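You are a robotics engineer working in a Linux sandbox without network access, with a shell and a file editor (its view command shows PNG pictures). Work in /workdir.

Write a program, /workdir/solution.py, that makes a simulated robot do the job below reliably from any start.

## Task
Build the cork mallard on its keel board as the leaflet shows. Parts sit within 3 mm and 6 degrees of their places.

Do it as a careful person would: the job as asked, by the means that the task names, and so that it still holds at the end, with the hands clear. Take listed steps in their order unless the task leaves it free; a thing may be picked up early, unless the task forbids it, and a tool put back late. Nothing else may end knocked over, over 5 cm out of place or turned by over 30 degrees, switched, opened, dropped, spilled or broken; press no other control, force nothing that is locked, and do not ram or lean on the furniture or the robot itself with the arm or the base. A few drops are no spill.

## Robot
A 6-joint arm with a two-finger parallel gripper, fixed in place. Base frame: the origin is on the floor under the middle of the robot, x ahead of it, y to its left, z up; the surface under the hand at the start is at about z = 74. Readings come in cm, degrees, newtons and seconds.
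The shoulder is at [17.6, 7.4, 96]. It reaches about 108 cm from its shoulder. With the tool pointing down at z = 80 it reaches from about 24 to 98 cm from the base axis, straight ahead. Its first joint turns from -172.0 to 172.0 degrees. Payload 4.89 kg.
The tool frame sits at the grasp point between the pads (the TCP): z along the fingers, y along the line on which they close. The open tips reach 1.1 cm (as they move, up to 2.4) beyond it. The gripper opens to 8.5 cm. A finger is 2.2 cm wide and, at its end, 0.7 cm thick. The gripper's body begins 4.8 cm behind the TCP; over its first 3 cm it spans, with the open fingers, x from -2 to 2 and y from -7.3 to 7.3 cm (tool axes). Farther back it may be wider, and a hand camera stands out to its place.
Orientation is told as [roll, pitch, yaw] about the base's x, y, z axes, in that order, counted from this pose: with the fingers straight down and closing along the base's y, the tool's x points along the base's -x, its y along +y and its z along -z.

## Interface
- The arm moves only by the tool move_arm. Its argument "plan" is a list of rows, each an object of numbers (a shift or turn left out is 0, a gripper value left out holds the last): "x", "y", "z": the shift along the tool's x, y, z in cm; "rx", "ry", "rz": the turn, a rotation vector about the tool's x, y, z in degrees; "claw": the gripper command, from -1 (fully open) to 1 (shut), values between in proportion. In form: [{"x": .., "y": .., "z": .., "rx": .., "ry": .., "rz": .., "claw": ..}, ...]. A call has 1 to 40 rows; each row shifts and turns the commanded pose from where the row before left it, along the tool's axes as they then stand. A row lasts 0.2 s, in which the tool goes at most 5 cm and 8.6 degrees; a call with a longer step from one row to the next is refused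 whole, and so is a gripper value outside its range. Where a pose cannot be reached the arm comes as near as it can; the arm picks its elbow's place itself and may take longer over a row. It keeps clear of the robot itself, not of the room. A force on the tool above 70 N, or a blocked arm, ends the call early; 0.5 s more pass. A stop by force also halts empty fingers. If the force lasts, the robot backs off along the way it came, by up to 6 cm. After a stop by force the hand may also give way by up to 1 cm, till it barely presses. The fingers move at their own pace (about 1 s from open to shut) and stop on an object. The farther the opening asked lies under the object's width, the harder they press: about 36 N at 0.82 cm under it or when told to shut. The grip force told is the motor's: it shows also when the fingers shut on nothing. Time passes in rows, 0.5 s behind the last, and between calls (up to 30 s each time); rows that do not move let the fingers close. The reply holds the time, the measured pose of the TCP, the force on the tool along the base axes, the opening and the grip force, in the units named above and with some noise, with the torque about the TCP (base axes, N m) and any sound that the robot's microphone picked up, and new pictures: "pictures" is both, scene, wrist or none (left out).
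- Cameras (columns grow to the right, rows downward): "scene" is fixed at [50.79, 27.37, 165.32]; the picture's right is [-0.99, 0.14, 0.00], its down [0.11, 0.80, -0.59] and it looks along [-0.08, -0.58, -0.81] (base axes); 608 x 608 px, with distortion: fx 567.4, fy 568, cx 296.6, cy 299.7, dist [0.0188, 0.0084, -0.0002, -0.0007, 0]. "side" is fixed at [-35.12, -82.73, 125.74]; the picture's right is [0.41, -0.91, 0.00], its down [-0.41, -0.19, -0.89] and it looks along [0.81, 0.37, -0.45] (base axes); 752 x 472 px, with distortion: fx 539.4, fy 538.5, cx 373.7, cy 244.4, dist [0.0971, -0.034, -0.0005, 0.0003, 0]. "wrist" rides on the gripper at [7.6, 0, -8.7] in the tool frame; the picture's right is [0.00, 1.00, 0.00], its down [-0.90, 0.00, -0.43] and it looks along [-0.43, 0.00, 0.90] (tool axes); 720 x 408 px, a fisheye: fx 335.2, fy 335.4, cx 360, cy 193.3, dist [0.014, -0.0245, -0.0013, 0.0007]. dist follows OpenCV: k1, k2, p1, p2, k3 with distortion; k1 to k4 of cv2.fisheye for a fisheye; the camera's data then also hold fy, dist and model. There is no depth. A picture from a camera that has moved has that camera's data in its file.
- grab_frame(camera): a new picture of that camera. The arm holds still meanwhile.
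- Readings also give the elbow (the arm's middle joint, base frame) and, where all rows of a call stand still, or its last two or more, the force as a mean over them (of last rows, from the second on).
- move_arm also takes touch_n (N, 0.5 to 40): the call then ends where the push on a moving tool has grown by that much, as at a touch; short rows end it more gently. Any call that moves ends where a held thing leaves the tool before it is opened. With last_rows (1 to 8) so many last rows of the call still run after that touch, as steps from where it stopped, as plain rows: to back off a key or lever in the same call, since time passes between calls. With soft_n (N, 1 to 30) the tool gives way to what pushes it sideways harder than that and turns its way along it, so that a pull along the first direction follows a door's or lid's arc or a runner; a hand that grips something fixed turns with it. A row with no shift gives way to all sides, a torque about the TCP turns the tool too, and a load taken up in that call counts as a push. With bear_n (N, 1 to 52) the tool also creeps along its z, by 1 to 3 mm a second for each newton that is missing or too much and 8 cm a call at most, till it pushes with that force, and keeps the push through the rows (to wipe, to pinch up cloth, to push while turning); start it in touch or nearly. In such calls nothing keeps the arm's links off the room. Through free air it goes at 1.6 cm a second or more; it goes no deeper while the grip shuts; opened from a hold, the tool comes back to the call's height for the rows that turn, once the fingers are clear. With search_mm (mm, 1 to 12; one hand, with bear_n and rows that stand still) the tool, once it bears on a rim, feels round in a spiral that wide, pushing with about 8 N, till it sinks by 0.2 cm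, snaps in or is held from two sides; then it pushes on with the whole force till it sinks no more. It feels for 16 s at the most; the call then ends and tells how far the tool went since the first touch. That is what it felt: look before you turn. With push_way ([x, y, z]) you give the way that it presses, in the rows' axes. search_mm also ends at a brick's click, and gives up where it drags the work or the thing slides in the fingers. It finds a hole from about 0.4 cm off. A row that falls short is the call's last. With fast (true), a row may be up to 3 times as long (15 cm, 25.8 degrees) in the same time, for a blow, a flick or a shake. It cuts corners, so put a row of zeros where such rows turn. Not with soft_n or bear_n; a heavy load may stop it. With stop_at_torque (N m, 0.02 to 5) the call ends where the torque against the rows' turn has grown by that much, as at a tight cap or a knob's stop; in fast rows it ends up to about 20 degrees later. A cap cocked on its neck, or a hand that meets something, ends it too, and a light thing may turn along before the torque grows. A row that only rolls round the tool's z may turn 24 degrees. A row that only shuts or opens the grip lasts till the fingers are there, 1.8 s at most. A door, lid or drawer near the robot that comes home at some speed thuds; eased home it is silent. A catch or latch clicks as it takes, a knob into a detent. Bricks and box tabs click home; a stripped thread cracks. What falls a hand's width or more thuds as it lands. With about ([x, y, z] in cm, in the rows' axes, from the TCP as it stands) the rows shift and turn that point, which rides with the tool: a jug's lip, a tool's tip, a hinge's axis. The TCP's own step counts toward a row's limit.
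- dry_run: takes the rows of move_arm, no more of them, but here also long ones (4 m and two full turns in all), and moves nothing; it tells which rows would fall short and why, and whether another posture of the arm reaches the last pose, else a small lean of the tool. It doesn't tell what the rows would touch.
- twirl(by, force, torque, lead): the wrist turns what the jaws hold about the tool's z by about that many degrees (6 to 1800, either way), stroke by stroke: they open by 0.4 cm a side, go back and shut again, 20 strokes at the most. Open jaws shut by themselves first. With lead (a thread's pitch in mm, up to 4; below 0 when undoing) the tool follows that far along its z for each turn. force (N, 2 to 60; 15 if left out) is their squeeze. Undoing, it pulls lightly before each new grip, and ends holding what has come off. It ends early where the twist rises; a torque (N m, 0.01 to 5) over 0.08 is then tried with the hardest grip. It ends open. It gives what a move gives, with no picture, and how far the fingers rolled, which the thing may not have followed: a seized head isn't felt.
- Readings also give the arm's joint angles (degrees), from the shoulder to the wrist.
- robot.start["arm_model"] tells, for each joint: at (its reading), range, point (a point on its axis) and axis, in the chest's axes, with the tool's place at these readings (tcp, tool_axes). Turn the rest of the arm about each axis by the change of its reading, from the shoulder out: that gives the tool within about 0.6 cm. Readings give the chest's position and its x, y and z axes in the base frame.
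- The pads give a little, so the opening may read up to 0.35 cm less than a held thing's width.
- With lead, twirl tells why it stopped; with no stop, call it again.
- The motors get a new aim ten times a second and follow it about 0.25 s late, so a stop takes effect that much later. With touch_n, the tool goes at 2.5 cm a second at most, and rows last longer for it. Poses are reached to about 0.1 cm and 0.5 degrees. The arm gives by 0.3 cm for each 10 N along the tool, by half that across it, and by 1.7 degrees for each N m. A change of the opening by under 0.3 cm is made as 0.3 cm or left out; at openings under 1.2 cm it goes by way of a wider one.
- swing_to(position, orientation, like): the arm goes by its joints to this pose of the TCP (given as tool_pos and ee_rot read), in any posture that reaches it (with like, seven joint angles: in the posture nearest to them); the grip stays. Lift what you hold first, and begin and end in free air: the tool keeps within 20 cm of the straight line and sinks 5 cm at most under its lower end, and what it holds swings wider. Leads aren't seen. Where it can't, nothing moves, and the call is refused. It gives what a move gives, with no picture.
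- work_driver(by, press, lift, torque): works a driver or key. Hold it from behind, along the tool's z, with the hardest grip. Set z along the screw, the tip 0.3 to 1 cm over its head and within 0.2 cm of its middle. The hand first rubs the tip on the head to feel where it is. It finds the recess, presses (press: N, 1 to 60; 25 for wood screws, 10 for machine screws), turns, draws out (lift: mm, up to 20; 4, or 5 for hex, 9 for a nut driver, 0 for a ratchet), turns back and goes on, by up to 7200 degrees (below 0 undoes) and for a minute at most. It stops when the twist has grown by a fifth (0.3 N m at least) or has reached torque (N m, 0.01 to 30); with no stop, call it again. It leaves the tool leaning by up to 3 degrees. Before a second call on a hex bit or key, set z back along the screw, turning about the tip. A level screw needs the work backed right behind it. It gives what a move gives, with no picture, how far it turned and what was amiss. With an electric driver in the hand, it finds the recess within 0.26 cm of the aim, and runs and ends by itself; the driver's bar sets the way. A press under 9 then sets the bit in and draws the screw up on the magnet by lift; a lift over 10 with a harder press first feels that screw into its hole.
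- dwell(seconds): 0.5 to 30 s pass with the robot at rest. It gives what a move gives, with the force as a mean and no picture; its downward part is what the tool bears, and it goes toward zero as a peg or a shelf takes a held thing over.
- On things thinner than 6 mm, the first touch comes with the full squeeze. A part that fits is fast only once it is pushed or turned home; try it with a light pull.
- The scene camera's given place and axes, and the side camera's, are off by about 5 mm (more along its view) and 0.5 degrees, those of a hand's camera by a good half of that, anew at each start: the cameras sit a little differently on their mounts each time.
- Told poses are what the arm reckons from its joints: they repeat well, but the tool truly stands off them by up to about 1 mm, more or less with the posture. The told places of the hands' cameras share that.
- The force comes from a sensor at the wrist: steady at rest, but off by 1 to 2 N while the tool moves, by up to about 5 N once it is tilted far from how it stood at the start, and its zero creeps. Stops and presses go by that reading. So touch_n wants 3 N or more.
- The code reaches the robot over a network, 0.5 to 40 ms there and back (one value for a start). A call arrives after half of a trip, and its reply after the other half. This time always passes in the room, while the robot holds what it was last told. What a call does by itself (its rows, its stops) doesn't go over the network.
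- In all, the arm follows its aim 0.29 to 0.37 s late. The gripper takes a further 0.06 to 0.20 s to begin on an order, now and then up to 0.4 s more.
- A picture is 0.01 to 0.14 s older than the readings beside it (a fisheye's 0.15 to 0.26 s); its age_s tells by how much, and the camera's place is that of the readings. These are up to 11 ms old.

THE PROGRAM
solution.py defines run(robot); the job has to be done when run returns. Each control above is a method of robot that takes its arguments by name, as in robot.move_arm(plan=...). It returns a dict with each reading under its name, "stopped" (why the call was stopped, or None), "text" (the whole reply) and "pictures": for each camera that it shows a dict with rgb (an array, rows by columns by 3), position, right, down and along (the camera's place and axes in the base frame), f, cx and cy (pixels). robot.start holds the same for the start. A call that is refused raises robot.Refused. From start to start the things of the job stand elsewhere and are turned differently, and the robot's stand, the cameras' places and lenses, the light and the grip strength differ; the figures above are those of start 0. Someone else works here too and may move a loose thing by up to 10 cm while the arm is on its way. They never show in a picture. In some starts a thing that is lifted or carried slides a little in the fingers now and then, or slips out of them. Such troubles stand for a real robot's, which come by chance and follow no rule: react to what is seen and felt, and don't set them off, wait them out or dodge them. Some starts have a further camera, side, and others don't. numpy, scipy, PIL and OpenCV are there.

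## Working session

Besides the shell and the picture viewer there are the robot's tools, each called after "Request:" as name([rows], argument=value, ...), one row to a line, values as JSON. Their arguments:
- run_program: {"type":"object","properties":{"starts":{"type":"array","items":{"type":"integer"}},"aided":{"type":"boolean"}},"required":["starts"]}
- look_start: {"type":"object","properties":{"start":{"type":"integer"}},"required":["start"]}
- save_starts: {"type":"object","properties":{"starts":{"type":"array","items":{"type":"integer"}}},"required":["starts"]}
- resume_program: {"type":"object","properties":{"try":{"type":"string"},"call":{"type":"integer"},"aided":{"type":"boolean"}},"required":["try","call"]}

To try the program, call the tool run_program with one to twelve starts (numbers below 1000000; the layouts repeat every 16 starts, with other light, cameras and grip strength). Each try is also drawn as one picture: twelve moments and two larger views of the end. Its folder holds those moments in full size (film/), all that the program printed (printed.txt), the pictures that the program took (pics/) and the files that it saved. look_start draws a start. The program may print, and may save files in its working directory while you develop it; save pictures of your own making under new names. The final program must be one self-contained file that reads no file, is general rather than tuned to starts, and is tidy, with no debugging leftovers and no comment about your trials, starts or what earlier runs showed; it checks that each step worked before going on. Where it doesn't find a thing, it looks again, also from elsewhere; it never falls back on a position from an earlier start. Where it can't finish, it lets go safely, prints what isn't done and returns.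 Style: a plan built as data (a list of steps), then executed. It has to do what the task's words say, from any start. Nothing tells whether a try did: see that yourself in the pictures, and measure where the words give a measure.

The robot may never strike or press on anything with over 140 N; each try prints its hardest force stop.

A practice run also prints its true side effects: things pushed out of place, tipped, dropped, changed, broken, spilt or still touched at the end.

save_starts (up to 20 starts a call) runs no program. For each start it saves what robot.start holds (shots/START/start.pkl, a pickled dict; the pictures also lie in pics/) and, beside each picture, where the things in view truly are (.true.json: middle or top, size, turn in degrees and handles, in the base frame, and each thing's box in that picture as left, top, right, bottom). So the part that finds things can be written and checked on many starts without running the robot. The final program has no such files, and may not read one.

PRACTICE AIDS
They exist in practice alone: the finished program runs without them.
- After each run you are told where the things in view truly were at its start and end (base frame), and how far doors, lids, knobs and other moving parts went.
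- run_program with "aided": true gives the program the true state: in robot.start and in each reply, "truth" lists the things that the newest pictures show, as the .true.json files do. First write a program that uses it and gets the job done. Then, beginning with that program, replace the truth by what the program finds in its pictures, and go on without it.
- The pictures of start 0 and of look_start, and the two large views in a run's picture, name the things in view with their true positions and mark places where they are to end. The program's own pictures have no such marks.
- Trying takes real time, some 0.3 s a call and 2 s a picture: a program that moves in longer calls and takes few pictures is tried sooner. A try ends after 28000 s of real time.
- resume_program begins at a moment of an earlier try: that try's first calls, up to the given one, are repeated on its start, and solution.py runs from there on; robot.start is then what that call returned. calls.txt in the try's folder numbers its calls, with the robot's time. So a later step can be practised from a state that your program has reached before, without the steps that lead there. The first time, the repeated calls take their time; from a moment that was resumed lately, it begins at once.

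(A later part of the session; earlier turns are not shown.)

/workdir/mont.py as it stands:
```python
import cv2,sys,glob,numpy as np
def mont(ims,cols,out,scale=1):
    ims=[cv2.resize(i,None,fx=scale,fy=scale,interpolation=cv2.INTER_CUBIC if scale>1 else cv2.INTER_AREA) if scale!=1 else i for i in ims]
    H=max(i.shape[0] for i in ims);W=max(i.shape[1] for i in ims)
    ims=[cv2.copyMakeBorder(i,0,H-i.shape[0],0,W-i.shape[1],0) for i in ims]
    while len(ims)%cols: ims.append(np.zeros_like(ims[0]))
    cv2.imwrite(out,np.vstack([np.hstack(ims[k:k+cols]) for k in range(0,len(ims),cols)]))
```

Request:
run_program(starts=[2,0])

```text
start 2: the program ran to its end; ended at 1352 s after 749 calls; force stops 0; side effects: cork board tipped; picture: runs/010_start2/film.png
truly, at the start (base frame, cm): ballast weight middle [43.7, -63.4, 74.7], turned -137.0 degrees; ballast weight middle [39.5, -56.5, 74.7], turned 44.0 degrees; tan cork ring middle [21.2, -64.6, 74.9], turned -132.0 degrees; dark cork ring middle [86.0, -34.6, 74.9], turned 122.0 degrees; notched cork ring middle [30.7, -77.7, 74.9], turned -133.0 degrees; tail board middle [44.0, -42.4, 75.5], turned -19.0 degrees; cork back middle [68.7, -18.2, 75.8], turned -128.0 degrees; neck collar middle [65.7, -56.3, 74.4], turned 130.0 degrees; mallard head middle [51.2, -68.2, 76.9], turned 171.0 degrees; bill middle [74.8, -48.5, 74.9], turned 97.0 degrees; keel board middle [56.6, -48.1, 80.9], turned -135.0 degrees
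truly, at the end (base frame, cm): ballast weight middle [60.8, -63.7, 77.5], turned -129.0 degrees; ballast weight middle [64.6, -60.3, 77.3], turned 61.0 degrees; tan cork ring middle [59.3, -59.0, 79.9], turned -141.0 degrees; dark cork ring middle [60.4, -60.5, 79.4], turned -141.0 degrees; notched cork ring middle [61.4, -61.8, 79.0], turned -141.0 degrees; tail board middle [71.3, -56.3, 77.4], turned -147.0 degrees; cork back middle [63.8, -65.2, 77.7], turned -148.0 degrees; neck collar middle [39.9, -62.1, 74.4], turned 150.0 degrees; mallard head middle [51.5, -70.9, 76.9], turned 171.0 degrees; bill middle [74.8, -48.5, 74.9], turned 97.0 degrees; keel board middle [60.3, -60.4, 79.5], turned -141.0 degrees; leaflet middle [75.1, -74.4, 87.3], turned -133.0 degrees
01] [ 0.2 -0.1 -0. ] seat [ 0.01 -0.03 -0.41] [ 0.2 -0.   0.1] o179
      m  4 t1320 [51.08, -53.6, 87.19] [-0.9, -0.3, -45.6] d[ 0.03 -0.06 -0.04] [-0.4  0.3 -0.4] F[-1.7  0.4  0.6] w3.89 {'touch_n': 6}  
      m  2 t1322 [50.98, -53.59, 87.22] [-0.4, 0.0, -45.1] d[-0.04 -0.12 -0.05] [-0.2  0.5 -0.3] F[-2.   0.8 -0.3] w3.89 {'touch_n': 6}  
      m  2 t1323 [51.09, -53.54, 87.21] [-0.2, -0.4, -45.1] d[-0.01 -0.12 -0.07] [-0.2  0.2 -0.2] F[-1.4 -0.4  1.4] w3.89 {'touch_n': 6}  
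      m  9 t1325 [51.08, -53.51, 86.47] [-0.2, -0.4, -45.1] d[-0.02 -0.09 -0.01] [-0.2  0.2 -0.2] F[-1.5  0.3  0.9] w3.89 {'touch_n': 4}  
    held s0.72/0.72 change [ 0.01 -0.03  0.02] [-0.1  0.   0. ] seat [ 0.05 -0.03 -0.38] [-0.3 -0.2  0.1] o180
      m  4 t1328 [51.05, -53.64, 87.18] [-0.9, -0.3, -45.5] d[ 0.02 -0.11 -0.03] [-0.5  0.2 -0.3] F[-1.3  0.1  0.2] w3.89 {'touch_n': 6}  
      m  2 t1329 [50.98, -53.51, 87.15] [-0.5, 0.0, -45.5] d[-0.04 -0.1  -0.1 ] [-0.4  0.4 -0.5] F[-1.9  0.2  1.1] w3.89 {'touch_n': 6}  
      m  2 t1330 [51.06, -53.53, 87.26] [-0.5, 0.0, -45.0] d[-0.01 -0.1  -0.05] [-0.4  0.5 -0.3] F[-1.7  0.7  0.3] w3.89 {'touch_n': 6}  
      m  9 t1332 [51.07, -53.53, 86.41] [-0.5, 0.0, -45.0] d[-0.  -0.1 -0.1] [-0.4  0.5 -0.3] F[-1.6  0.2  1.5] w3.89 {'touch_n': 4}  
    held s0.72/0.72 change [ 0.    0.   -0.01] [ 0.2 -0.1 -0.1] seat [ 0.02 -0.02 -0.45] [0.3 0.  0.1] o181
      m 10 t1336 [51.09, -53.54, 90.68] [-0.5, 0.0, -45.0] d[ 0.02 -0.11 -0.09] [-0.4  0.5 -0.3] F[-1.8  0.9  0.3] w3.89   
neck collar: it doesn't come to rest on its seat
    landing 2.9s cost0.58 lean1 [ 39.96 -61.94  76.62] 
      m 13 t1343 [39.85, -62.0, 80.61] [-0.8, -0.3, -30.4] d[-0.11 -0.06 -0.01] [-0.3  0.2 -0.4] F[-1.6  1.   1.1] w3.89   
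      m  4 t1345 [39.87, -62.03, 77.68] [-0.8, -0.3, -30.4] d[-0.09 -0.09  0.06] [-0.3  0.2 -0.4] F[-1.1  0.6  0.5] w3.89 {'touch_n': 6}  
      m  5 t1346 [39.86, -62.04, 76.65] [-0.8, -0.3, -30.4] d[-0.1  -0.1   0.03] [-0.3  0.2 -0.4] F[-0.9  1.4  1.4] w3.89 {'touch_n': 4}  
      m  2 t1348 [39.86, -62.04, 76.65] [-0.8, -0.3, -30.4] d[-0.1  -0.1   0.03] [-0.3  0.2 -0.4] F[-0.92  1.47  1.27] w4.96   
      m  4 t1349 [39.86, -61.96, 82.62] [-0.8, -0.3, -30.4] d[-0.09 -0.08 -0.  ] [-0.3  0.2 -0.4] F[-1.4  0.7  0.6] w4.96   
      m 10 t1352 [39.95, -61.82, 106.04] [-0.8, -0.3, -30.4] d[-0.    0.06  0.03] [-0.3  0.2 -0.4] F[-1.    0.88  1.16] w4.96   
Not fitted: neck collar, mallard head, bill
KEEL 56.72 -47.95 78.21 -135.12 clock 1352.1 cpu 89

start 0: the program ran to its end; ended at 687 s after 354 calls; force stops 0; side effects: none; picture: runs/010_start0/film.png
truly, at the start (base frame, cm): ballast weight middle [62.9, -28.4, 74.7], turned -105.0 degrees; ballast weight middle [37.1, -39.1, 74.7], turned 10.0 degrees; tan cork ring middle [17.7, -57.4, 74.9], turned -135.0 degrees; dark cork ring middle [79.8, -26.0, 74.9], turned -133.0 degrees; notched cork ring middle [33.2, -72.1, 74.9], turned 154.0 degrees; tail board middle [47.0, -31.1, 75.5], turned -7.0 degrees; cork back middle [64.0, -13.1, 75.8], turned -127.0 degrees; neck collar middle [71.0, -42.5, 74.4], turned 29.0 degrees; mallard head middle [68.5, -50.8, 76.9], turned 54.0 degrees; bill middle [55.8, -62.7, 74.9], turned -140.0 degrees; keel board middle [53.0, -44.5, 80.9], turned -135.0 degrees
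truly, at the end (base frame, cm): ballast weight middle [55.1, -42.5, 78.9], turned -99.0 degrees; ballast weight middle [51.6, -46.0, 78.9], turned 10.0 degrees; tan cork ring middle [53.1, -44.6, 79.1], turned -135.0 degrees; dark cork ring middle [53.1, -44.6, 80.8], turned -135.0 degrees; notched cork ring middle [53.1, -44.6, 82.5], turned -135.0 degrees; tail board middle [61.1, -36.5, 83.9], turned -135.0 degrees; cork back middle [53.1, -44.5, 85.2], turned -135.0 degrees; neck collar middle [47.6, -50.1, 84.7], turned -45.0 degrees; mallard head middle [47.2, -50.5, 88.1], turned -135.0 degrees; bill middle [44.3, -53.3, 88.6], turned -135.0 degrees; keel board middle [53.1, -44.5, 80.9], turned -135.0 degrees; leaflet middle [76.7, -66.6, 87.3], turned -139.0 degrees
0.03] [-0.1  0.1  0.1] F[ 0.9  0.1 -0.2] w3.74   
      m  9 t660 [55.47, -63.01, 76.63] [0.0, 0.1, 40.6] d[-0.09 -0.02 -0.01] [-0.1  0.1  0.1] F[ 1.6  0.7 -0.8] w3.74 {'touch_n': 6}  
      m  2 t662 [55.47, -63.01, 76.64] [0.0, 0.1, 40.6] d[-0.09 -0.02 -0.  ] [-0.1  0.1  0.1] F[ 1.51  0.68 -0.51] w2.06   
    held s0.77/0.77 change [-0.03 -0.05  0.02] [-0.1  1.1 -0.7]  o98
      m 17 t667 [41.86, -55.64, 90.5] [-0.1, 1.5, 45.0] d[-0.05  0.03  0.  ] [-0.2  0.2 -0.2] F[ 1.   0.  -0.3] w2.06   
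    held s0.71/0.71 change [-0.03  0.03  0.02] [-0.2  0.6  0. ] seat [ 2.81 -0.02  0.02] [-0.2  0.3 -0.1] o99
      m  5 t670 [42.44, -55.0, 90.51] [-0.4, 1.9, 45.0] d[-0.12 -0.03  0.02] [-0.2 -0.  -0.1] F[ 0.8  0.4 -1.2] w2.06 {'touch_n': 6}  
      m  7 t672 [43.1, -54.35, 90.53] [-0.4, 1.9, 45.0] d[-0.11 -0.01  0.04] [-0.2 -0.  -0.1] F[ 0.1 -0.9  0.6] w2.06 {'touch_n': 5}  
    held s0.88/0.88 change [ 0.04 -0.04 -0.07] [ 0.3 -1.7  0.1] seat [ 1.07 -0.09 -0.03] [ 0.4 -1.8 -0. ] o100
      m  3 t674 [43.19, -54.33, 90.65] [-0.2, 1.2, 45.0] d[-0.44 -0.35  0.14] [-0.9  0.6 -0. ] F[ 0.  -0.5 -0.1] w2.06 {'touch_n': 6} stopped in row 3: the force on the tool changed by as much a 
      m  3 t675 [43.25, -54.33, 90.64] [0.0, 1.0, 45.0] d[-0.4  -0.34  0.29] [-0.1  0.2 -0.2] F[ 0.3  0.9 -1. ] w2.06 {'touch_n': 6} stopped in row 3: the force on the tool changed by as much a 
      m  3 t676 [43.61, -53.97, 90.51] [-0.1, 0.3, 45.0] d[0.01 0.02 0.15] [ 0.6 -0.3 -0.2] F[-0.1  0.7 -0.3] w2.06 {'touch_n': 6}  
      m 10 t679 [43.98, -53.61, 90.5] [-0.1, 0.5, 45.0] d[-0.19 -0.18  0.14] [ 0.4 -0.2 -0.2] F[-0.2  0.4 -0.1] w2.06 {'touch_n': 4} stopped in row 10: the force on the tool changed by as much  
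    held s0.82/0.82 change [0.03 0.   0.02] [-0.1 -0.7  0.7] seat [-0.11 -0.02 -0.01] [ 0.  -1.   0.7] o101
      m  2 t681 [43.98, -53.61, 90.49] [-0.1, 0.5, 45.0] d[-0.    0.    0.13] [ 0.4 -0.2 -0.2] F[-0.04  0.89 -0.28] w3.08   
      m  5 t683 [44.05, -53.56, 96.53] [-0.1, 0.6, 45.0] d[ 0.02 -0.04  0.17] [ 0.3 -0.1 -0.2] F[ 0.9  1.1 -0.8] w3.08   
      m  2 t685 [44.05, -53.56, 96.53] [-0.1, 0.6, 45.0] d[ 0.02 -0.04  0.17] [ 0.3 -0.1 -0.2] F[ 0.77  1.05 -0.84] w8.5   
    refine bill q0.77 colour0.76 mid[ 0.    0.03 -0.05] [ 0.02  0.02 -0.07] [-0.  -0.9  0.4] o102
bill: in its place
      m  4 t687 [43.98, -53.62, 106.19] [-0.1, 0.6, 45.0] d[-0.05 -0.1   0.14] [ 0.3 -0.1 -0.2] F[ 1.5  0.6 -0.8] w8.5   
The mallard is built.
KEEL 53.18 -44.49 78.25 -135.04 clock 687.2 cpu 66
```

View /workdir/runs/010_start2/film.png

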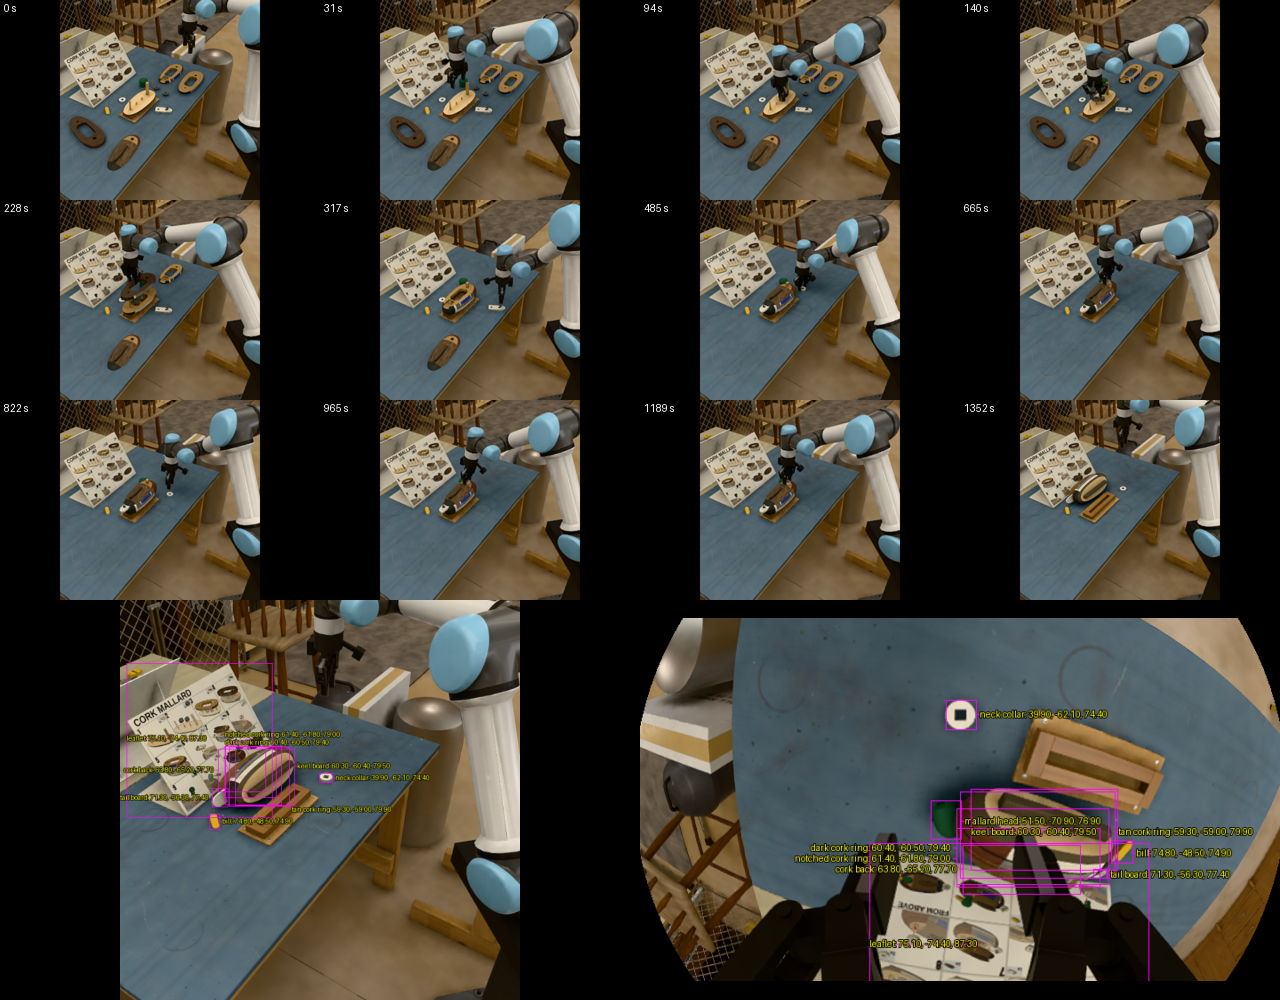

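```bash
cd /workdir && grep -v "^      m" runs/010_start2/printed.txt | cut -c1-210 | head -150
```

```text
    search leaflet free=False views=1 0.2s ['q0.47 [ 73.35 -71.2   87.59] yaw-133 tilt0', 'q0.16 [ 63.62 -87.32  87.59] yaw-91 tilt0', 'q0.12 [ 79.72 -78.33  87.59] yaw150 tilt0', 'q0.10 [ 86.88 -66.19  87.59] 
    search keel board free=False views=1 0.2s ['q0.85 [ 56.46 -47.    82.17] yaw-135 tilt0', 'q0.25 [  60.33 -108.26   82.17] yaw-147 tilt0', 'q0.22 [ 80.04 -60.31  82.18] yaw-163 tilt0'] 
    refine leaflet q0.79 colour0.84 mid[1.59 1.99 0.  ] [1.65 1.99 0.  ] [0.  0.  0.5] o1
    search keel board free=False views=3 0.6s ['q0.48 [ 56.51 -48.58  82.17] yaw-135 tilt0', 'q0.08 [103.05 -10.56  82.17] yaw-37 tilt0', 'q0.05 [93.43  3.94 82.17] yaw-109 tilt0'] 
    keel [ 56.72 -47.94  78.95] [  -0.    -0.  -135.1] 0.96 [ 0.16 -0.04 -0.08 -0.03  0.08 -0.1 ]
    keel [ 56.72 -47.95  78.21] [  -0.    -0.  -135.1] 0.95 [ 0.18 -0.31  0.58  0.08  0.05 -0.11]
    refine leaflet q0.91 colour0.94 mid[-0.31 -0.75  0.  ] [-0.31 -0.75  0.  ] [0. 0. 0.] o2
    search ballast weight free=False views=8 0.7s ['q0.82 [ 43.65 -63.42  74.7 ] yaw-110 tilt0', 'q0.80 [ 39.49 -56.54  74.7 ] yaw48 tilt0', 'q0.10 [  6.48 -93.77  74.7 ] yaw117 tilt0'] 
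    search tan cork ring free=False views=8 1.6s ['q0.89 [ 21.08 -64.62  74.91] yaw-132 tilt0', 'q0.39 [ 30.78 -77.55  74.91] yaw45 tilt0', 'q0.18 [ 18.88 -53.71  74.91] yaw156 tilt0'] 
    search dark cork ring free=False views=8 1.4s ['q0.88 [ 85.88 -34.78  74.89] yaw122 tilt0', 'q0.17 [ -0.3  -82.46  74.89] yaw-37 tilt0', 'q0.13 [ 75.01 -22.59  74.89] yaw147 tilt0'] 
    search notched cork ring free=False views=8 1.7s ['q0.86 [ 30.64 -77.74  74.89] yaw-133 tilt0', 'q0.35 [ 21.   -64.58  74.89] yaw-131 tilt0', 'q0.15 [ 19.44 -53.18  74.89] yaw152 tilt0'] 
    search tail board free=False views=8 1.2s ['q0.80 [ 43.98 -42.43  75.51] yaw-19 tilt0', 'q0.44 [ 45.59 -42.98  75.51] yaw161 tilt0', 'q0.19 [  13.63 -104.86   75.51] yaw-133 tilt0'] 
    search cork back free=False views=8 1.1s ['q0.81 [ 68.71 -18.26  75.76] yaw-128 tilt0', 'q0.43 [ -1.11 -82.73  75.76] yaw149 tilt0', 'q0.25 [ 86.19 -32.57  75.76] yaw-52 tilt0'] 
    search neck collar free=False views=8 1.4s ['q0.82 [ 65.66 -56.29  74.47] yaw-141 tilt0', 'q0.28 [ 46.6  -43.27  74.47] yaw27 tilt0', 'q0.22 [ 41.62 -41.69  74.47] yaw-129 tilt0'] 
    search mallard head free=False views=8 0.4s ['q0.81 [ 51.14 -68.13  76.99] yaw171 tilt0'] 
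    search bill free=False views=8 0.2s ['q0.78 [ 74.86 -48.62  74.86] yaw97 tilt0'] 
== ballast weight cpu 13
    fitting_grasp 0.7s cost0.00 lean0 [ 43.65 -63.42  76.58] grip [ 0.   -0.    2.57] [  0.  -0. 120.]
    search ballast weight free=False views=1 0.1s ['q0.86 [ 39.55 -56.54  74.7 ] yaw-35 tilt0', 'q0.85 [ 43.72 -63.41  74.7 ] yaw60 tilt0'] [3]
    fitting_grasp 0.8s cost0.00 lean0 [ 43.72 -63.41  76.58] grip [-0.    0.    2.57] [ -0.  -0. -45.]
    held s0.81/0.81 change [-0.02 -0.    0.06] [-0.   0.1 -0.1]  o4
    held s0.83/0.83 change [ 0.01 -0.01 -0.03] [-0.3  0.3 -0.2] seat [ 0.03 -0.07  3.04] [-0.3  0.3 -0.2] o5
    held s0.73/0.73 change [-0.04  0.01 -0.02] [ 0.2  0.1 -0.1] seat [-0.05 -0.01  1.21] [ 0.2  0.3 -0.1] o6
    held s0.77/0.77 change [ 0.02 -0.01 -0.02] [-0.1  0.1 -0.3] seat [ 0.05 -0.   -0.03] [-0.3  0.2  0.1] o7
    refine ballast weight q0.80 colour0.85 mid[ 0.03  0.01 -0.  ] [ 0.03  0.01 -0.  ] [-0.2  0.4  0.1] o8
ballast weight: in its place
== ballast weight cpu 15
    fitting_grasp 0.5s cost0.00 lean0 [ 39.55 -56.54  76.58] grip [ 0.   -0.    2.57] [ 0. -0. 45.]
    search ballast weight free=False views=1 0.0s ['q0.23 [ 40.05 -56.53  74.7 ] yaw32 tilt0'] [9]
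    refine ballast weight q0.00 colour0.00 mid[ 0.04  0.06 -0.06] [ 0.04  0.06 -0.06] [-0.1 -0.1  0. ] o10
    search ballast weight free=True views=3 0.7s ['q0.81 [ 39.52 -56.57  74.7 ] yaw62 tilt0', 'q0.23 [ 54.19 -49.56  80.3 ] yaw61 tilt0', 'q0.18 [ 27.63 -39.04  75.71] yaw124 tilt90'] [11, 12, 13]
    search ballast weight free=False views=3 0.2s ['q0.81 [ 39.52 -56.57  74.7 ] yaw62 tilt0', 'q0.17 [ 27.74 -41.    74.7 ] yaw-140 tilt0', 'q0.10 [ 26.81 -38.78  74.7 ] yaw-60 tilt0'] 
    search tan cork ring free=False views=3 0.6s ['q0.88 [ 21.14 -64.59  74.91] yaw-132 tilt0', 'q0.40 [ 30.78 -77.53  74.91] yaw46 tilt0', 'q0.22 [ 19.34 -77.77  74.91] yaw-59 tilt0'] 
    search dark cork ring free=False views=3 0.4s ['q0.79 [ 85.78 -34.87  74.89] yaw122 tilt0', 'q0.25 [ 97.81 -39.05  74.89] yaw22 tilt0', 'q0.10 [ 85.16 -47.52  74.89] yaw-66 tilt0'] 
    search notched cork ring free=False views=3 0.8s ['q0.83 [ 30.69 -77.7   74.89] yaw-133 tilt0', 'q0.27 [ 20.59 -64.1   74.89] yaw-133 tilt0', 'q0.18 [ 19.24 -76.36  74.89] yaw127 tilt0'] 
    search tail board free=False views=3 0.5s ['q0.80 [ 43.96 -42.52  75.51] yaw-19 tilt0', 'q0.80 [ 43.96 -42.52  75.51] yaw-19 tilt0', 'q0.08 [ 28.53 -37.27  75.51] yaw170 tilt0'] 
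    search cork back free=False views=3 0.3s ['q0.33 [ 88.08 -35.28  75.76] yaw107 tilt0', 'q0.19 [ 95.72 -40.46  75.76] yaw9 tilt0', 'q0.17 [ 89.62 -38.35  75.76] yaw-92 tilt0'] 
    search neck collar free=False views=3 0.6s ['q0.77 [ 65.65 -56.35  74.47] yaw-49 tilt0', 'q0.29 [ 46.69 -43.35  74.47] yaw151 tilt0', 'q0.28 [ 41.76 -41.61  74.47] yaw-85 tilt0'] 
    search mallard head free=False views=3 0.2s ['q0.77 [ 51.17 -68.17  76.99] yaw171 tilt0'] 
    search bill free=False views=3 0.3s ['q0.80 [ 74.93 -48.63  74.86] yaw96 tilt0', 'q0.21 [62.53 -3.14 74.86] yaw157 tilt0', 'q0.19 [69.2   6.45 74.86] yaw-7 tilt0'] 
    fitting_grasp 0.6s cost0.00 lean0 [ 39.52 -56.57  76.58] grip [ 0.   -0.    2.57] [  -0.   -0. -150.]
    search ballast weight free=False views=1 0.0s ['q0.85 [ 39.54 -56.56  74.7 ] yaw-30 tilt0'] [14]
    fitting_grasp 0.6s cost0.00 lean0 [ 39.54 -56.56  76.58] grip [-0.    0.    2.57] [ -0.  -0. -60.]
    held s0.87/0.87 change [0.04 0.08 0.05] [0.  0.1 0.1]  o15
    held s0.72/0.72 change [ 0.04 -0.03 -0.02] [-0.3  0.1  0.4] seat [0.02 0.08 3.06] [-0.3 -0.1  0.6] o16
    held s0.68/0.68 change [-0.05  0.04  0.02] [0.5 0.3 0.2] seat [-0.02  0.07  1.24] [0.2 0.2 0.3] o17
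    held s0.65/0.65 change [ 0.03 -0.01 -0.02] [0.  0.4 0.1] seat [0.04 0.05 0.03] [-0.3  0.3  0.4] o18
    refine ballast weight q0.73 colour0.85 mid[0.02 0.01 0.01] [0.02 0.   0.01] [-0.4  0.3  0.5] o19
ballast weight: in its place
== tan cork ring cpu 24
    fitting_grasp 0.0s cost0.00 lean0 [ 24.38 -67.27  76.68] grip [0.   4.2  2.67] [  0.  -0. 180.]
    search tan cork ring free=False views=1 0.2s ['q0.82 [ 21.18 -64.61  74.91] yaw-132 tilt0', 'q0.05 [ 32.48 -64.24  74.91] yaw120 tilt0'] [20]
    fitting_grasp 0.0s cost0.00 lean0 [ 24.42 -67.28  76.68] grip [0.   4.2  2.67] [  0.  -0. 180.]
    held s0.97/0.97 change [-0.02  0.19 -0.  ] [ 0.3 -0.1  0.1]  o21
    held s0.93/0.93 change [-0.03  0.01 -0.04] [ 0.7  0.1 -0.4] seat [-0.12  0.06  9.77] [ 0.8 -0.  -0. ] o22
    held s0.94/0.94 change [ 0.01  0.03 -0.02] [ 0.1 -0.   0. ] seat [ 0.04 -0.02  7.99] [ 0.2  0.1 -0. ] o23
    held s0.93/0.93 change [-0.01 -0.01 -0.  ] [0.1 0.1 0. ] seat [ 0.03 -0.04  5.49] [ 0.   0.  -0.1] o24
    held s0.93/0.93 change [ 0.   -0.01 -0.02] [0.2 0.1 0. ] seat [-0.03 -0.01 -0.02] [-0.   0.  -0.1] o25
    refine tan cork ring q0.67 colour0.52 mid[ 0.04  0.01 -0.03] [ 0.04  0.01 -0.03] [-0.1 -0.  -0.1] o26
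tan cork ring: in its place
== dark cork ring cpu 25
    fitting_grasp 0.0s cost0.00 lean0 [ 82.05 -36.83  76.68] grip [0.5  4.2  2.67] [  0.  -0. 180.]
    search dark cork ring free=False views=1 0.1s ['q0.83 [ 85.99 -34.66  74.89] yaw122 tilt0'] [27]
    fitting_grasp 0.0s cost0.00 lean0 [ 82.27 -36.63  76.68] grip [0.5  4.2  2.67] [  0.  -0. 180.]
    held s0.95/0.95 change [-0.01 -0.07 -0.03] [ 0.  -0.  -0.1]  o28
    held s0.84/0.84 change [ 0.01  0.03 -0.03] [-0.1 -0.2 -0. ] seat [-0.05  0.16  8.12] [-0.4 -0.2  0.1] o29
    held s0.80/0.80 change [ 0.   -0.    0.01] [-0.1 -0.  -0. ] seat [-0.02 -0.06  6.25] [ 0.1  0.5 -0. ] o30
    held s0.79/0.79 change [ 0.01  0.01 -0.03] [-0. -0.  0.] seat [0.03 0.01 3.71] [ 0.1 -0.   0.3] o31
    held s0.75/0.75 change [ 0.   -0.02  0.05] [-0.1 -0.3  0. ] seat [0.05 0.   0.03] [-0.1 -0.1  0.2] o32
    refine dark cork ring q0.56 colour0.54 mid[0.07 0.04 0.  ] [0.07 0.04 0.  ] [ 0.2 -0.2  0.2] o33
dark cork ring: in its place
== notched cork ring cpu 26
    fitting_grasp 0.0s cost0.00 lean0 [ 33.44 -80.7   76.7 ] grip [0.5  4.05 2.69] [  0.  -0. 180.]
    search notched cork ring free=False views=1 0.1s ['q0.76 [ 30.79 -77.71  74.89] yaw-133 tilt0'] [34]
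    fitting_grasp 0.0s cost0.00 lean0 [ 33.53 -80.71  76.7 ] grip [0.5  4.05 2.69] [  0.  -0. 180.]
    held s0.90/0.90 change [-0.01  0.16 -0.  ] [ 0.4 -0.1  0.1]  o35
    held s0.92/0.92 change [-0.    0.02 -0.01] [-0.1  0.1 -0. ] seat [-0.03 -0.09  6.44] [0.1 0.5 0.7] o36
    held s0.92/0.92 change [-0.   -0.03  0.02] [ 0. -0.  0.] seat [ 0.01 -0.04  4.51] [ 0.1  0.1 -0.1] o37
    held s0.90/0.90 change [ 0.05  0.01 -0.02] [-0.1  0.1 -0. ] seat [0.07 0.01 2.02] [-0.3 -0.   0.1] o38
    held s0.90/0.90 change [-0.04  0.01  0.01] [-0.2  0.1  0. ] seat [-0.09  0.01  0.  ] [ 0.3 -0.1  0.1] o39
    refine notched cork ring q0.65 colour0.52 mid[-0.04 -0.    0.  ] [-0.04  0.01  0.  ] [ 0.7 -0.4  0.1] o40
notched cork ring: in its place
== tail board cpu 27
    fitting_grasp 0.0s cost0.25 lean0 [ 42.24 -41.93  76.51] grip [-4.9  0.   2.5] [ 0. -0.  0.]
    search tail board free=False views=1 0.1s ['q0.80 [ 36.31 -42.68  75.51] yaw-17 tilt0', 'q0.80 [ 36.31 -42.68  75.51] yaw-17 tilt0'] [41]
    fitting_grasp 0.0s cost0.00 lean0 [ 34.57 -42.16  76.51] grip [-4.9  0.   2.5] [  0.  -0. 180.]
    search tail board free=False views=1 0.1s ['q0.84 [ 36.31 -42.72  75.51] yaw-17 tilt0', 'q0.39 [ 39.99 -43.82  75.51] yaw163 tilt0'] [42]
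    fitting_grasp 0.0s cost0.00 lean0 [ 34.58 -42.2   76.51] grip [-4.9  0.   2.5] [  0.  -0. 180.]
    held s0.84/0.84 change [0.01 0.06 0.01] [ 0.6 -0.2  0.2]  o43
    held s0.96/0.96 change [-0.05  0.01 -0.03] [-0.  -0.1 -0.1] seat [-0.08 -0.14  3.11] [ 0.1 -0.2  0.2] o44
    held s0.96/0.96 change [ 0.01 -0.02  0.09] [-0.3 -1.  -0. ] seat [ 0.01 -0.    1.4 ] [-0.5 -0.8  0.1] o45
    held s0.79/0.79 change [0.04 0.   0.01] [-0. -0.  0.] seat [ 0.03 -0.02  0.02] [-0.1 -0.1  0.1] o46
    refine tail board q0.52 colour0.38 mid[ 0.05 -0.01  0.02] [ 0.06 -0.02  0.04] [-0.1 -0.4 -0. ] o47
tail board: in its place
== cork back cpu 29
    fitting_grasp 0.0s cost0.00 lean0 [ 68.65 -18.34  78.71] grip [ 0.3  -0.    4.69] [  0.  -0. 180.]
    search cork back free=False views=1 0.2s ['q0.75 [ 68.77 -18.18  75.76] yaw-128 tilt0', 'q0.09 [ 71.93 -12.35  75.76] yaw-115 tilt0'] [48]
    fitting_grasp 0.0s cost0.00 lean0 [ 68.7  -18.26  78.71] grip [ 0.3  -0.    4.69] [  0.  -0. 180.]
    held s0.97/0.97 change [-0.   -0.13 -0.01] [-0.   0.7  0.3]  o49
    held s0.95/0.95 change [-0.   -0.   -0.04] [0. 0. 0.] seat [ 0.02 -0.01  4.66] [0.1 0.1 0.5] o50
    held s0.96/0.96 change [-0.01 -0.    0.02] [ 0.1 -0.  -0.1] seat [-0.02 -0.05  2.92] [ 0.1  0.1 -0.1] o51
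    held s0.68/0.68 change [ 0.03  0.   -0.01] [-0.  -0.1 -0.1] seat [-0.    0.01  0.35] [ 0.1 -0.  -0.2] o52
    held s0.62/0.62 change [-0.06 -0.03  0.01] [1.1 0.2 0. ] seat [ 0.01 -0.02  0.03] [1.1 0.3 0.4] o53
    refine cork back q0.50 colour0.58 mid[-0.02 -0.12  0.15] [-0.   -0.04  0.15] [ 2.7 -0.6  0.7] o54
cork back: in its place
== neck collar cpu 30
    fitting_grasp 0.3s cost2.00 lean8 [ 65.84 -56.56  76.59] grip [ 0.29 -0.    2.58] [-0.  8. -0.]
    search neck collar free=False views=1 0.1s ['q0.74 [ 65.68 -56.27  74.47] yaw40 tilt0'] [55]
    fitting_grasp 0.3s cost2.00 lean8 [ 65.86 -56.49  76.59] grip [-0.   -0.29  2.58] [  6.3   6.3 -89.8]
    held s0.94/0.94 change [ 0.02 -0.05 -0.04] [-0.6 -0.1 -0.2]  o56
    held s0.89/0.89 change [0.02 0.   0.02] [ 0.3  0.2 -0.2] seat [-0.07 -0.04  3.82] [0.4 0.  0. ] o57
    held s0.91/0.91 change [-0.01  0.   -0.01] [ 0.  -0.  -0.1] seat [0.02 0.03 2.  ] [0.  0.1 0.3] o58
    held s0.90/0.90 change [-0.   -0.   -0.02] [ 0.   0.2 -0.1] seat [-0.06 -0.    0.3 ] [0.  0.1 0.1] o59
    held s0.89/0.89 change [ 0.01  0.01 -0.  ] [0.1 0.  0.1] seat [-0.02  0.01  0.33] [-0.2 -0.1  0.1] o60
    held s0.90/0.90 change [ 0.   -0.01  0.  ] [-0.1 -0.1  0. ] seat [-0.03 -0.03  0.31] [-0.1 -0.4  0.2] o61
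    held s0.90/0.90 change [ 0.  0. -0.] [ 0. -0. -0.] seat [-0.03 -0.05  0.3 ] [-0.1 -0.4  0.2] o62
neck collar: it doesn't come to rest on its seat
== neck collar cpu 32
    landing 2.1s cost1.11 lean8 [ 40.15 -62.24  76.71] 
    refine cork back q0.53 colour0.60 mid[0.   0.03 0.  ] [0.   0.03 0.  ] [ 0.   0.  -0.1] o63
    fitting_grasp 0.1s cost0.00 lean0 [ 40.   -62.    76.47] grip [0.   0.   2.46] [ -0.  -0. -90.]
    search neck collar free=False views=1 0.1s ['q0.87 [ 40.05 -62.07  74.47] yaw30 tilt0'] [64]
    fitting_grasp 0.1s cost0.00 lean0 [ 40.05 -62.07  76.47] grip [0.   0.   2.46] [ -0.  -0. -90.]
    held s0.96/0.96 change [ 0.05 -0.04 -0.02] [-0.5  0.2 -0.2]  o65
    held s0.86/0.86 change [ 0.01  0.04 -0.04] [ 0.2  0.3 -0.5] seat [-0.03  0.01  3.68] [ 0.2 -0.1 -0.3] o66
    held s0.90/0.90 change [ 0.01 -0.03  0.  ] [-0.2 -0.3  0.3] seat [-0.01 -0.01  1.89] [-0.  -0.4  0.6] o67
    held s0.85/0.85 change [0.01 0.   0.01] [-0.2 -0.3  0.3] seat [-0.08 -0.02  0.45] [-0.2 -0.3  0.4] o68
    held s0.79/0.79 change [-0.   -0.01 -0.04] [-0.1 -0.  -0.1] seat [-0.01 -0.    0.3 ] [-0.3 -0.3 -0.2] o69
    held s0.80/0.80 change [-0.    0.   -0.01] [-0.1  0.  -0.1] seat [-0.02 -0.01  0.29] [-0.3 -0.2  0.1] o70
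    held s0.80/0.80 change [-0.01 -0.    0.01] [-0.1 -0.1  0.1] seat [-0.03 -0.01  0.3 ] [-0.4 -0.3  0.3] o71
neck collar: it doesn't come to rest on its seat
== neck collar cpu 36
    landing 2.3s cost0.60 lean1 [ 40.08 -62.03  76.46] 
    refine cork back q0.23 colour0.54 mid[0.39 0.11 0.  ] [0.39 0.11 0.  ] [0.  0.  0.2] o72
    search cork back free=False views=3 0.4s ['q0.18 [ 55.69 -48.12  85.13] yaw-139 tilt0', 'q0.16 [ 54.29 -50.81  85.13] yaw-142 tilt0', 'q0.05 [ 62.38 -46.26  85.13] yaw-171 tilt0'] 
neck collar: the duck wasn't found
== neck collar cpu 39
    fitting_grasp 0.1s cost0.00 lean0 [ 40.   -62.    76.47] grip [-0.   -0.    2.46] [ 0. -0. 90.]
    search neck collar free=False views=1 0.1s ['q0.84 [ 39.99 -61.99  74.47] yaw59 tilt0'] [73]
    fitting_grasp 0.1s cost0.00 lean0 [ 39.99 -61.99  76.47] grip [-0.   -0.    2.46] [ 0. -0. 90.]
    held s0.95/0.95 change [-0.03  0.06 -0.06] [ 0.5  0.2 -0.1]  o74
    held s0.92/0.92 change [0.01 0.03 0.06] [0.5 0.6 0. ] seat [-0.05  0.09  3.95] [0.4 0.7 0.2] o75
    held s0.81/0.81 change [ 0.   -0.03 -0.  ] [ 0.   0.  -0.4] seat [ 0.05 -0.11  2.29] [-0.2 -0.  -0.3] o76
    held s0.80/0.80 change [ 0.02  0.02 -0.02] [-0. -0.  0.] seat [-0.02 -0.05  2.24] [-0.   0.4  0.2] o77
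    held s0.79/0.79 change [ 0.02 -0.02 -0.01] [-1.2  0.2  0.2] seat [-0.21 -0.05  2.24] [-1.4  0.   0.5] o78
    held s0.77/0.77 change [-0.03  0.01 -0.01] [-0.4  0.5 -0.4] seat [0.07 0.1  2.08] [-0.3  0.6 -0.3] o79
    held s0.75/0.75 change [-0.02  0.04  0.03] [0.7 1.  0.6] seat [0.06 0.1  2.06] [0.4 1.  0.4] o80
    held s0.76/0.76 change [ 0.03 -0.    0.02] [ 0.2  0.8 -0.8] seat [0.09 0.09 2.05] [ 0.1  1.1 -0.3] o81
    held s0.76/0.76 change [-0.04 -0.01  0.01] [0.1 0.7 0.4] seat [0.1  0.11 2.07] [-0.2  0.4  0.1] o82
    held s0.75/0.75 change [-0.01 -0.01  0.03] [-0.   0.5 -0.8] seat [0.13 0.06 2.09] [-0.1  0.  -0.3] o83
```

```bash
cd /workdir && cat > m.py <<'EOF'
import sys,cv2
from mont import mont
d=sys.argv[1];ns=sys.argv[3:]
mont([cv2.imread(f'runs/{d}/o{int(n):03d}.jpg') for n in ns],2,'v/m.png',float(sys.argv[2]))
EOF
python m.py 010_start2 0.85 9 47 51 52 54 60 63 72; awk '/== cork back/,/== neck collar cpu 32/' runs/010_start2/printed.txt | cut -c1-230
```

```text
== cork back cpu 29
    fitting_grasp 0.0s cost0.00 lean0 [ 68.65 -18.34  78.71] grip [ 0.3  -0.    4.69] [  0.  -0. 180.]
      m 10 t354 [68.41, -18.09, 84.7] [-0.1, -0.1, 52.8] d[-0.24  0.25 -0.01] [ 0.  -0.1  0.3] F[-1.03  0.11  0.82] w8.48   
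    search cork back free=False views=1 0.2s ['q0.75 [ 68.77 -18.18  75.76] yaw-128 tilt0', 'q0.09 [ 71.93 -12.35  75.76] yaw-115 tilt0'] [48]
    fitting_grasp 0.0s cost0.00 lean0 [ 68.7  -18.26  78.71] grip [ 0.3  -0.    4.69] [  0.  -0. 180.]
      m  2 t358 [68.41, -18.09, 84.7] [-0.1, -0.1, 52.8] d[-0.12  0.12 -0.01] [ 0.  -0.1  0.3] F[-1.48 -0.55  0.88] w4.03   
      m  2 t359 [68.62, -18.13, 82.74] [-0.1, -0.1, 52.8] d[-0.08  0.13  0.03] [ 0.  -0.1  0.5] F[-0.4  0.8  1.3] w4.03   
      m 10 t362 [68.6, -18.13, 78.79] [-0.1, -0.1, 52.8] d[-0.1   0.13  0.08] [ 0.  -0.1  0.5] F[-1.  -0.3  1.4] w4.03 {'touch_n': 6}  
      m  2 t363 [68.6, -18.13, 78.8] [-0.1, -0.1, 52.4] d[-0.1   0.13  0.09] [ 0.  -0.1  0.1] F[-1.14 -0.09  1.17] w2.49   
    held s0.97/0.97 change [-0.   -0.13 -0.01] [-0.   0.7  0.3]  o49
      m 21 t370 [56.52, -48.08, 92.88] [-0.2, 0.5, 45.1] d[-0.03 -0.02  0.02] [ 0.  -0.1  0.4] F[-1.8  0.5 -0.1] w2.49   
    held s0.95/0.95 change [-0.   -0.   -0.04] [0. 0. 0.] seat [ 0.02 -0.01  4.66] [0.1 0.1 0.5] o50
      m  5 t372 [56.52, -48.09, 91.9] [-0.2, 0.5, 45.1] d[-0.04 -0.02 -0.05] [-0.  -0.2  0.5] F[-1.4  0.7  0.3] w2.49 {'touch_n': 6}  
      m  2 t374 [56.51, -48.09, 92.01] [-0.2, 0.5, 44.6] d[-0.08 -0.05  0.  ] [-0.  -0.4  0.4] F[-1.1 -0.7  0.1] w2.49 {'touch_n': 6}  
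      m  8 t376 [56.52, -48.02, 91.12] [-0.1, 0.5, 44.6] d[-0.07  0.02  0.01] [ 0.1 -0.3  0.4] F[-1.1  0.1  0.5] w2.49 {'touch_n': 5}  
    held s0.96/0.96 change [-0.01 -0.    0.02] [ 0.1 -0.  -0.1] seat [-0.02 -0.05  2.92] [ 0.1  0.1 -0.1] o51
      m  7 t379 [56.52, -48.06, 89.38] [-0.1, 0.5, 45.1] d[-0.03  0.02 -0.07] [ 0.  -0.1  0.4] F[-1.5  0.9  0.7] w2.49 {'touch_n': 6}  
      m  2 t380 [56.53, -48.15, 89.48] [-0.1, 0.5, 44.6] d[-0.06 -0.04 -0.03] [ 0.  -0.2  0.3] F[-0.5  2.2  0.3] w2.49 {'touch_n': 6}  
      m  2 t381 [56.57, -48.03, 89.47] [-0.1, 0.5, 44.6] d[-0.04  0.01 -0.01] [ 0.  -0.4  0.2] F[-1.5  1.1  0. ] w2.49 {'touch_n': 6}  
      m  8 t384 [56.56, -48.06, 88.56] [-0.1, 0.5, 44.6] d[-0.05 -0.02 -0.02] [ 0.  -0.4  0.2] F[-0.7  0.1  0.4] w2.49 {'touch_n': 5}  
    held s0.68/0.68 change [ 0.03  0.   -0.01] [-0.  -0.1 -0.1] seat [-0.    0.01  0.35] [ 0.1 -0.  -0.2] o52
      m  2 t386 [56.56, -48.05, 88.53] [-0.1, 0.5, 45.1] d[-0.01  0.01 -0.03] [-0.1 -0.   0.3] F[-0.6  0.1  0.3] w2.49 {'touch_n': 6}  
      m  9 t388 [56.51, -48.12, 88.23] [-0.1, 0.4, 45.1] d[-0.06 -0.06  0.47] [ 0.  -0.1  0.3] F[-0.7  0.2  1.4] w2.49 {'touch_n': 4} stopped in row 7: the force on the tool changed by as much a 
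    held s0.62/0.62 change [-0.06 -0.03  0.01] [1.1 0.2 0. ] seat [ 0.01 -0.02  0.03] [1.1 0.3 0.4] o53
      m  2 t391 [56.51, -48.12, 88.23] [-0.1, 0.4, 45.1] d[-0.06 -0.06  0.  ] [ 0.  -0.1  0.3] F[-0.7   0.15  0.75] w3.47   
      m  4 t392 [56.52, -48.05, 94.2] [-0.1, 0.4, 45.1] d[-0.08 -0.03 -0.03] [ 0.  -0.1  0.3] F[-0.9  0.8  0. ] w3.47   
      m  2 t394 [56.52, -48.05, 94.19] [-0.1, 0.4, 45.1] d[-0.08 -0.03 -0.04] [ 0.  -0.1  0.3] F[-0.84  0.88  0.09] w8.51   
    refine cork back q0.50 colour0.58 mid[-0.02 -0.12  0.15] [-0.   -0.04  0.15] [ 2.7 -0.6  0.7] o54
cork back: in its place
== neck collar cpu 30
    fitting_grasp 0.3s cost2.00 lean8 [ 65.84 -56.56  76.59] grip [ 0.29 -0.    2.58] [-0.  8. -0.]
      m 18 t400 [66.36, -57.2, 82.48] [0.1, 8.2, -49.0] d[-0.02 -0.   -0.06] [0.2 0.1 0.4] F[-0.3  0.7  1.7] w8.51   
    search neck collar free=False views=1 0.1s ['q0.74 [ 65.68 -56.27  74.47] yaw40 tilt0'] [55]
    fitting_grasp 0.3s cost2.00 lean8 [ 65.86 -56.49  76.59] grip [-0.   -0.29  2.58] [  6.3   6.3 -89.8]
      m  2 t403 [66.36, -57.2, 82.49] [0.1, 8.2, -49.0] d[-0.02 -0.   -0.05] [0.2 0.1 0.4] F[-0.17  0.78  1.67] w5.52   
      m  2 t404 [66.22, -56.94, 80.55] [0.1, 8.2, -50.0] d[ 0.01 -0.02 -0.01] [0.2 0.1 0.3] F[-0.5  0.3  1.2] w5.52   
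      m 10 t406 [65.9, -56.49, 76.64] [0.1, 8.2, -50.0] d[0.04 0.   0.05] [0.2 0.1 0.3] F[-0.6  0.4  0.7] w5.52 {'touch_n': 6}  
      m  2 t408 [65.91, -56.49, 76.65] [0.1, 8.2, -50.0] d[0.05 0.   0.06] [0.2 0.1 0.3] F[-0.83  0.41  0.95] w3.89   
    held s0.94/0.94 change [ 0.02 -0.05 -0.04] [-0.6 -0.1 -0.2]  o56
      m 15 t413 [51.26, -53.88, 90.73] [0.2, 8.8, -44.4] d[-0.02 -0.1  -0.01] [ 0.1 -0.1  0.2] F[-0.3  0.7  1. ] w3.89   
    held s0.89/0.89 change [0.02 0.   0.02] [ 0.3  0.2 -0.2] seat [-0.07 -0.04  3.82] [0.4 0.  0. ] o57
      m  5 t416 [51.23, -53.91, 89.73] [0.5, 8.4, -44.4] d[-0.03 -0.13 -0.04] [ 0.1 -0.3 -0. ] F[-0.9  0.6  2. ] w3.89 {'touch_n': 6}  
      m  2 t417 [51.27, -53.74, 89.8] [0.1, 8.5, -44.1] d[-0.02 -0.08 -0.01] [ 0.1 -0.2  0.3] F[-1.2  0.4  1.5] w3.89 {'touch_n': 6}  
      m  8 t420 [51.27, -53.74, 88.92] [0.1, 8.5, -44.1] d[-0.02 -0.08  0.01] [ 0.1 -0.2  0.3] F[-0.5  0.9  1.6] w3.89 {'touch_n': 5}  
    held s0.91/0.91 change [-0.01  0.   -0.01] [ 0.  -0.  -0.1] seat [0.02 0.03 2.  ] [0.  0.1 0.3] o58
      m  7 t423 [51.25, -53.88, 87.68] [0.2, 8.4, -44.1] d[-0.02 -0.1   0.4 ] [-0.  -0.1  0.3] F[-0.7  0.5  2.3] w3.89 {'touch_n': 6} stopped in row 7: the force on the tool changed by as much a 
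      m  3 t424 [51.24, -53.87, 87.67] [0.2, 8.5, -44.1] d[-0.06 -0.23  0.4 ] [ 0.  -0.1  0.5] F[-0.9  0.8  2.1] w3.89 {'touch_n': 6} stopped in row 3: the force on the tool changed by as much a 
      m  3 t425 [51.22, -53.81, 87.32] [0.1, 8.5, -44.2] d[-0.08 -0.15  0.01] [0.  0.  0.4] F[-2.4 -1.4  2.6] w3.89 {'touch_n': 6}  
      m  9 t426 [51.23, -53.83, 87.25] [0.2, 8.5, -44.2] d[-0.07 -0.17  0.74] [ 0.1 -0.1  0.4] F[-0.2 -0.8  1.6] w3.89 {'touch_n': 4} stopped in row 4: the force on the tool changed by as much a 
    held s0.90/0.90 change [-0.   -0.   -0.02] [ 0.   0.2 -0.1] seat [-0.06 -0.    0.3 ] [0.  0.1 0.1] o59
      m  2 t429 [51.24, -53.88, 87.25] [0.4, 8.1, -43.9] d[-0.03 -0.1  -0.05] [-0.2 -0.3  0.4] F[ 1.   1.7 -0.7] w3.89 {'touch_n': 6}  
      m  2 t430 [51.24, -53.84, 87.28] [0.3, 8.8, -44.4] d[-0.06 -0.16 -0.08] [ 0.  -0.   0.2] F[-1.6 -1.6 -0.9] w3.89 {'touch_n': 6}  
      m  2 t431 [51.27, -53.81, 87.3] [0.3, 8.4, -44.0] d[-0.05 -0.2  -0.08] [-0.1 -0.   0.5] F[-3.3 -2.8 -1.1] w3.89 {'touch_n': 6}  
      m  9 t432 [51.24, -53.8, 87.28] [0.5, 8.3, -44.0] d[-0.08 -0.19  0.7 ] [ 0.  -0.2  0.5] F[-1.4 -0.6  1.3] w3.89 {'touch_n': 4} stopped in row 5: the force on the tool changed by as much a 
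    held s0.89/0.89 change [ 0.01  0.01 -0.  ] [0.1 0.  0.1] seat [-0.02  0.01  0.33] [-0.2 -0.1  0.1] o60
      m  2 t435 [51.24, -53.81, 87.28] [0.6, 8.4, -44.1] d[-0.02 -0.02 -0.03] [ 0.2 -0.2  0.2] F[-0.1  2.8  1.7] w3.89 {'touch_n': 6}  
      m  9 t436 [51.24, -53.81, 87.27] [0.6, 8.3, -44.2] d[-0.02 -0.02  0.76] [ 0.1 -0.2  0.1] F[-0.7  0.7  1.8] w3.89 {'touch_n': 4} stopped in row 4: the force on the tool changed by as much a 
    held s0.90/0.90 change [ 0.   -0.01  0.  ] [-0.1 -0.1  0. ] seat [-0.03 -0.03  0.31] [-0.1 -0.4  0.2] o61
      m  2 t438 [51.25, -53.83, 87.27] [0.6, 8.4, -44.1] d[-0.01 -0.05 -0.04] [ 0.2 -0.3  0.2] F[-0.4  2.7  1.7] w3.89 {'touch_n': 6}  
      m  9 t440 [51.25, -53.83, 87.26] [0.6, 8.3, -44.1] d[-0.01 -0.05  0.75] [ 0.1 -0.4  0.2] F[-0.5  0.8  1.7] w3.89 {'touch_n': 4} stopped in row 4: the force on the tool changed by as much a 
    held s0.90/0.90 change [ 0.  0. -0.] [ 0. -0. -0.] seat [-0.03 -0.05  0.3 ] [-0.1 -0.4  0.2] o62
      m  8 t443 [51.27, -53.96, 90.75] [0.5, 8.3, -44.0] d[ 0.01 -0.18 -0.01] [ 0.1 -0.3  0.3] F[-1.   0.5  1.6] w3.89   
neck collar: it doesn't come to rest on its seat
== neck collar cpu 32
```

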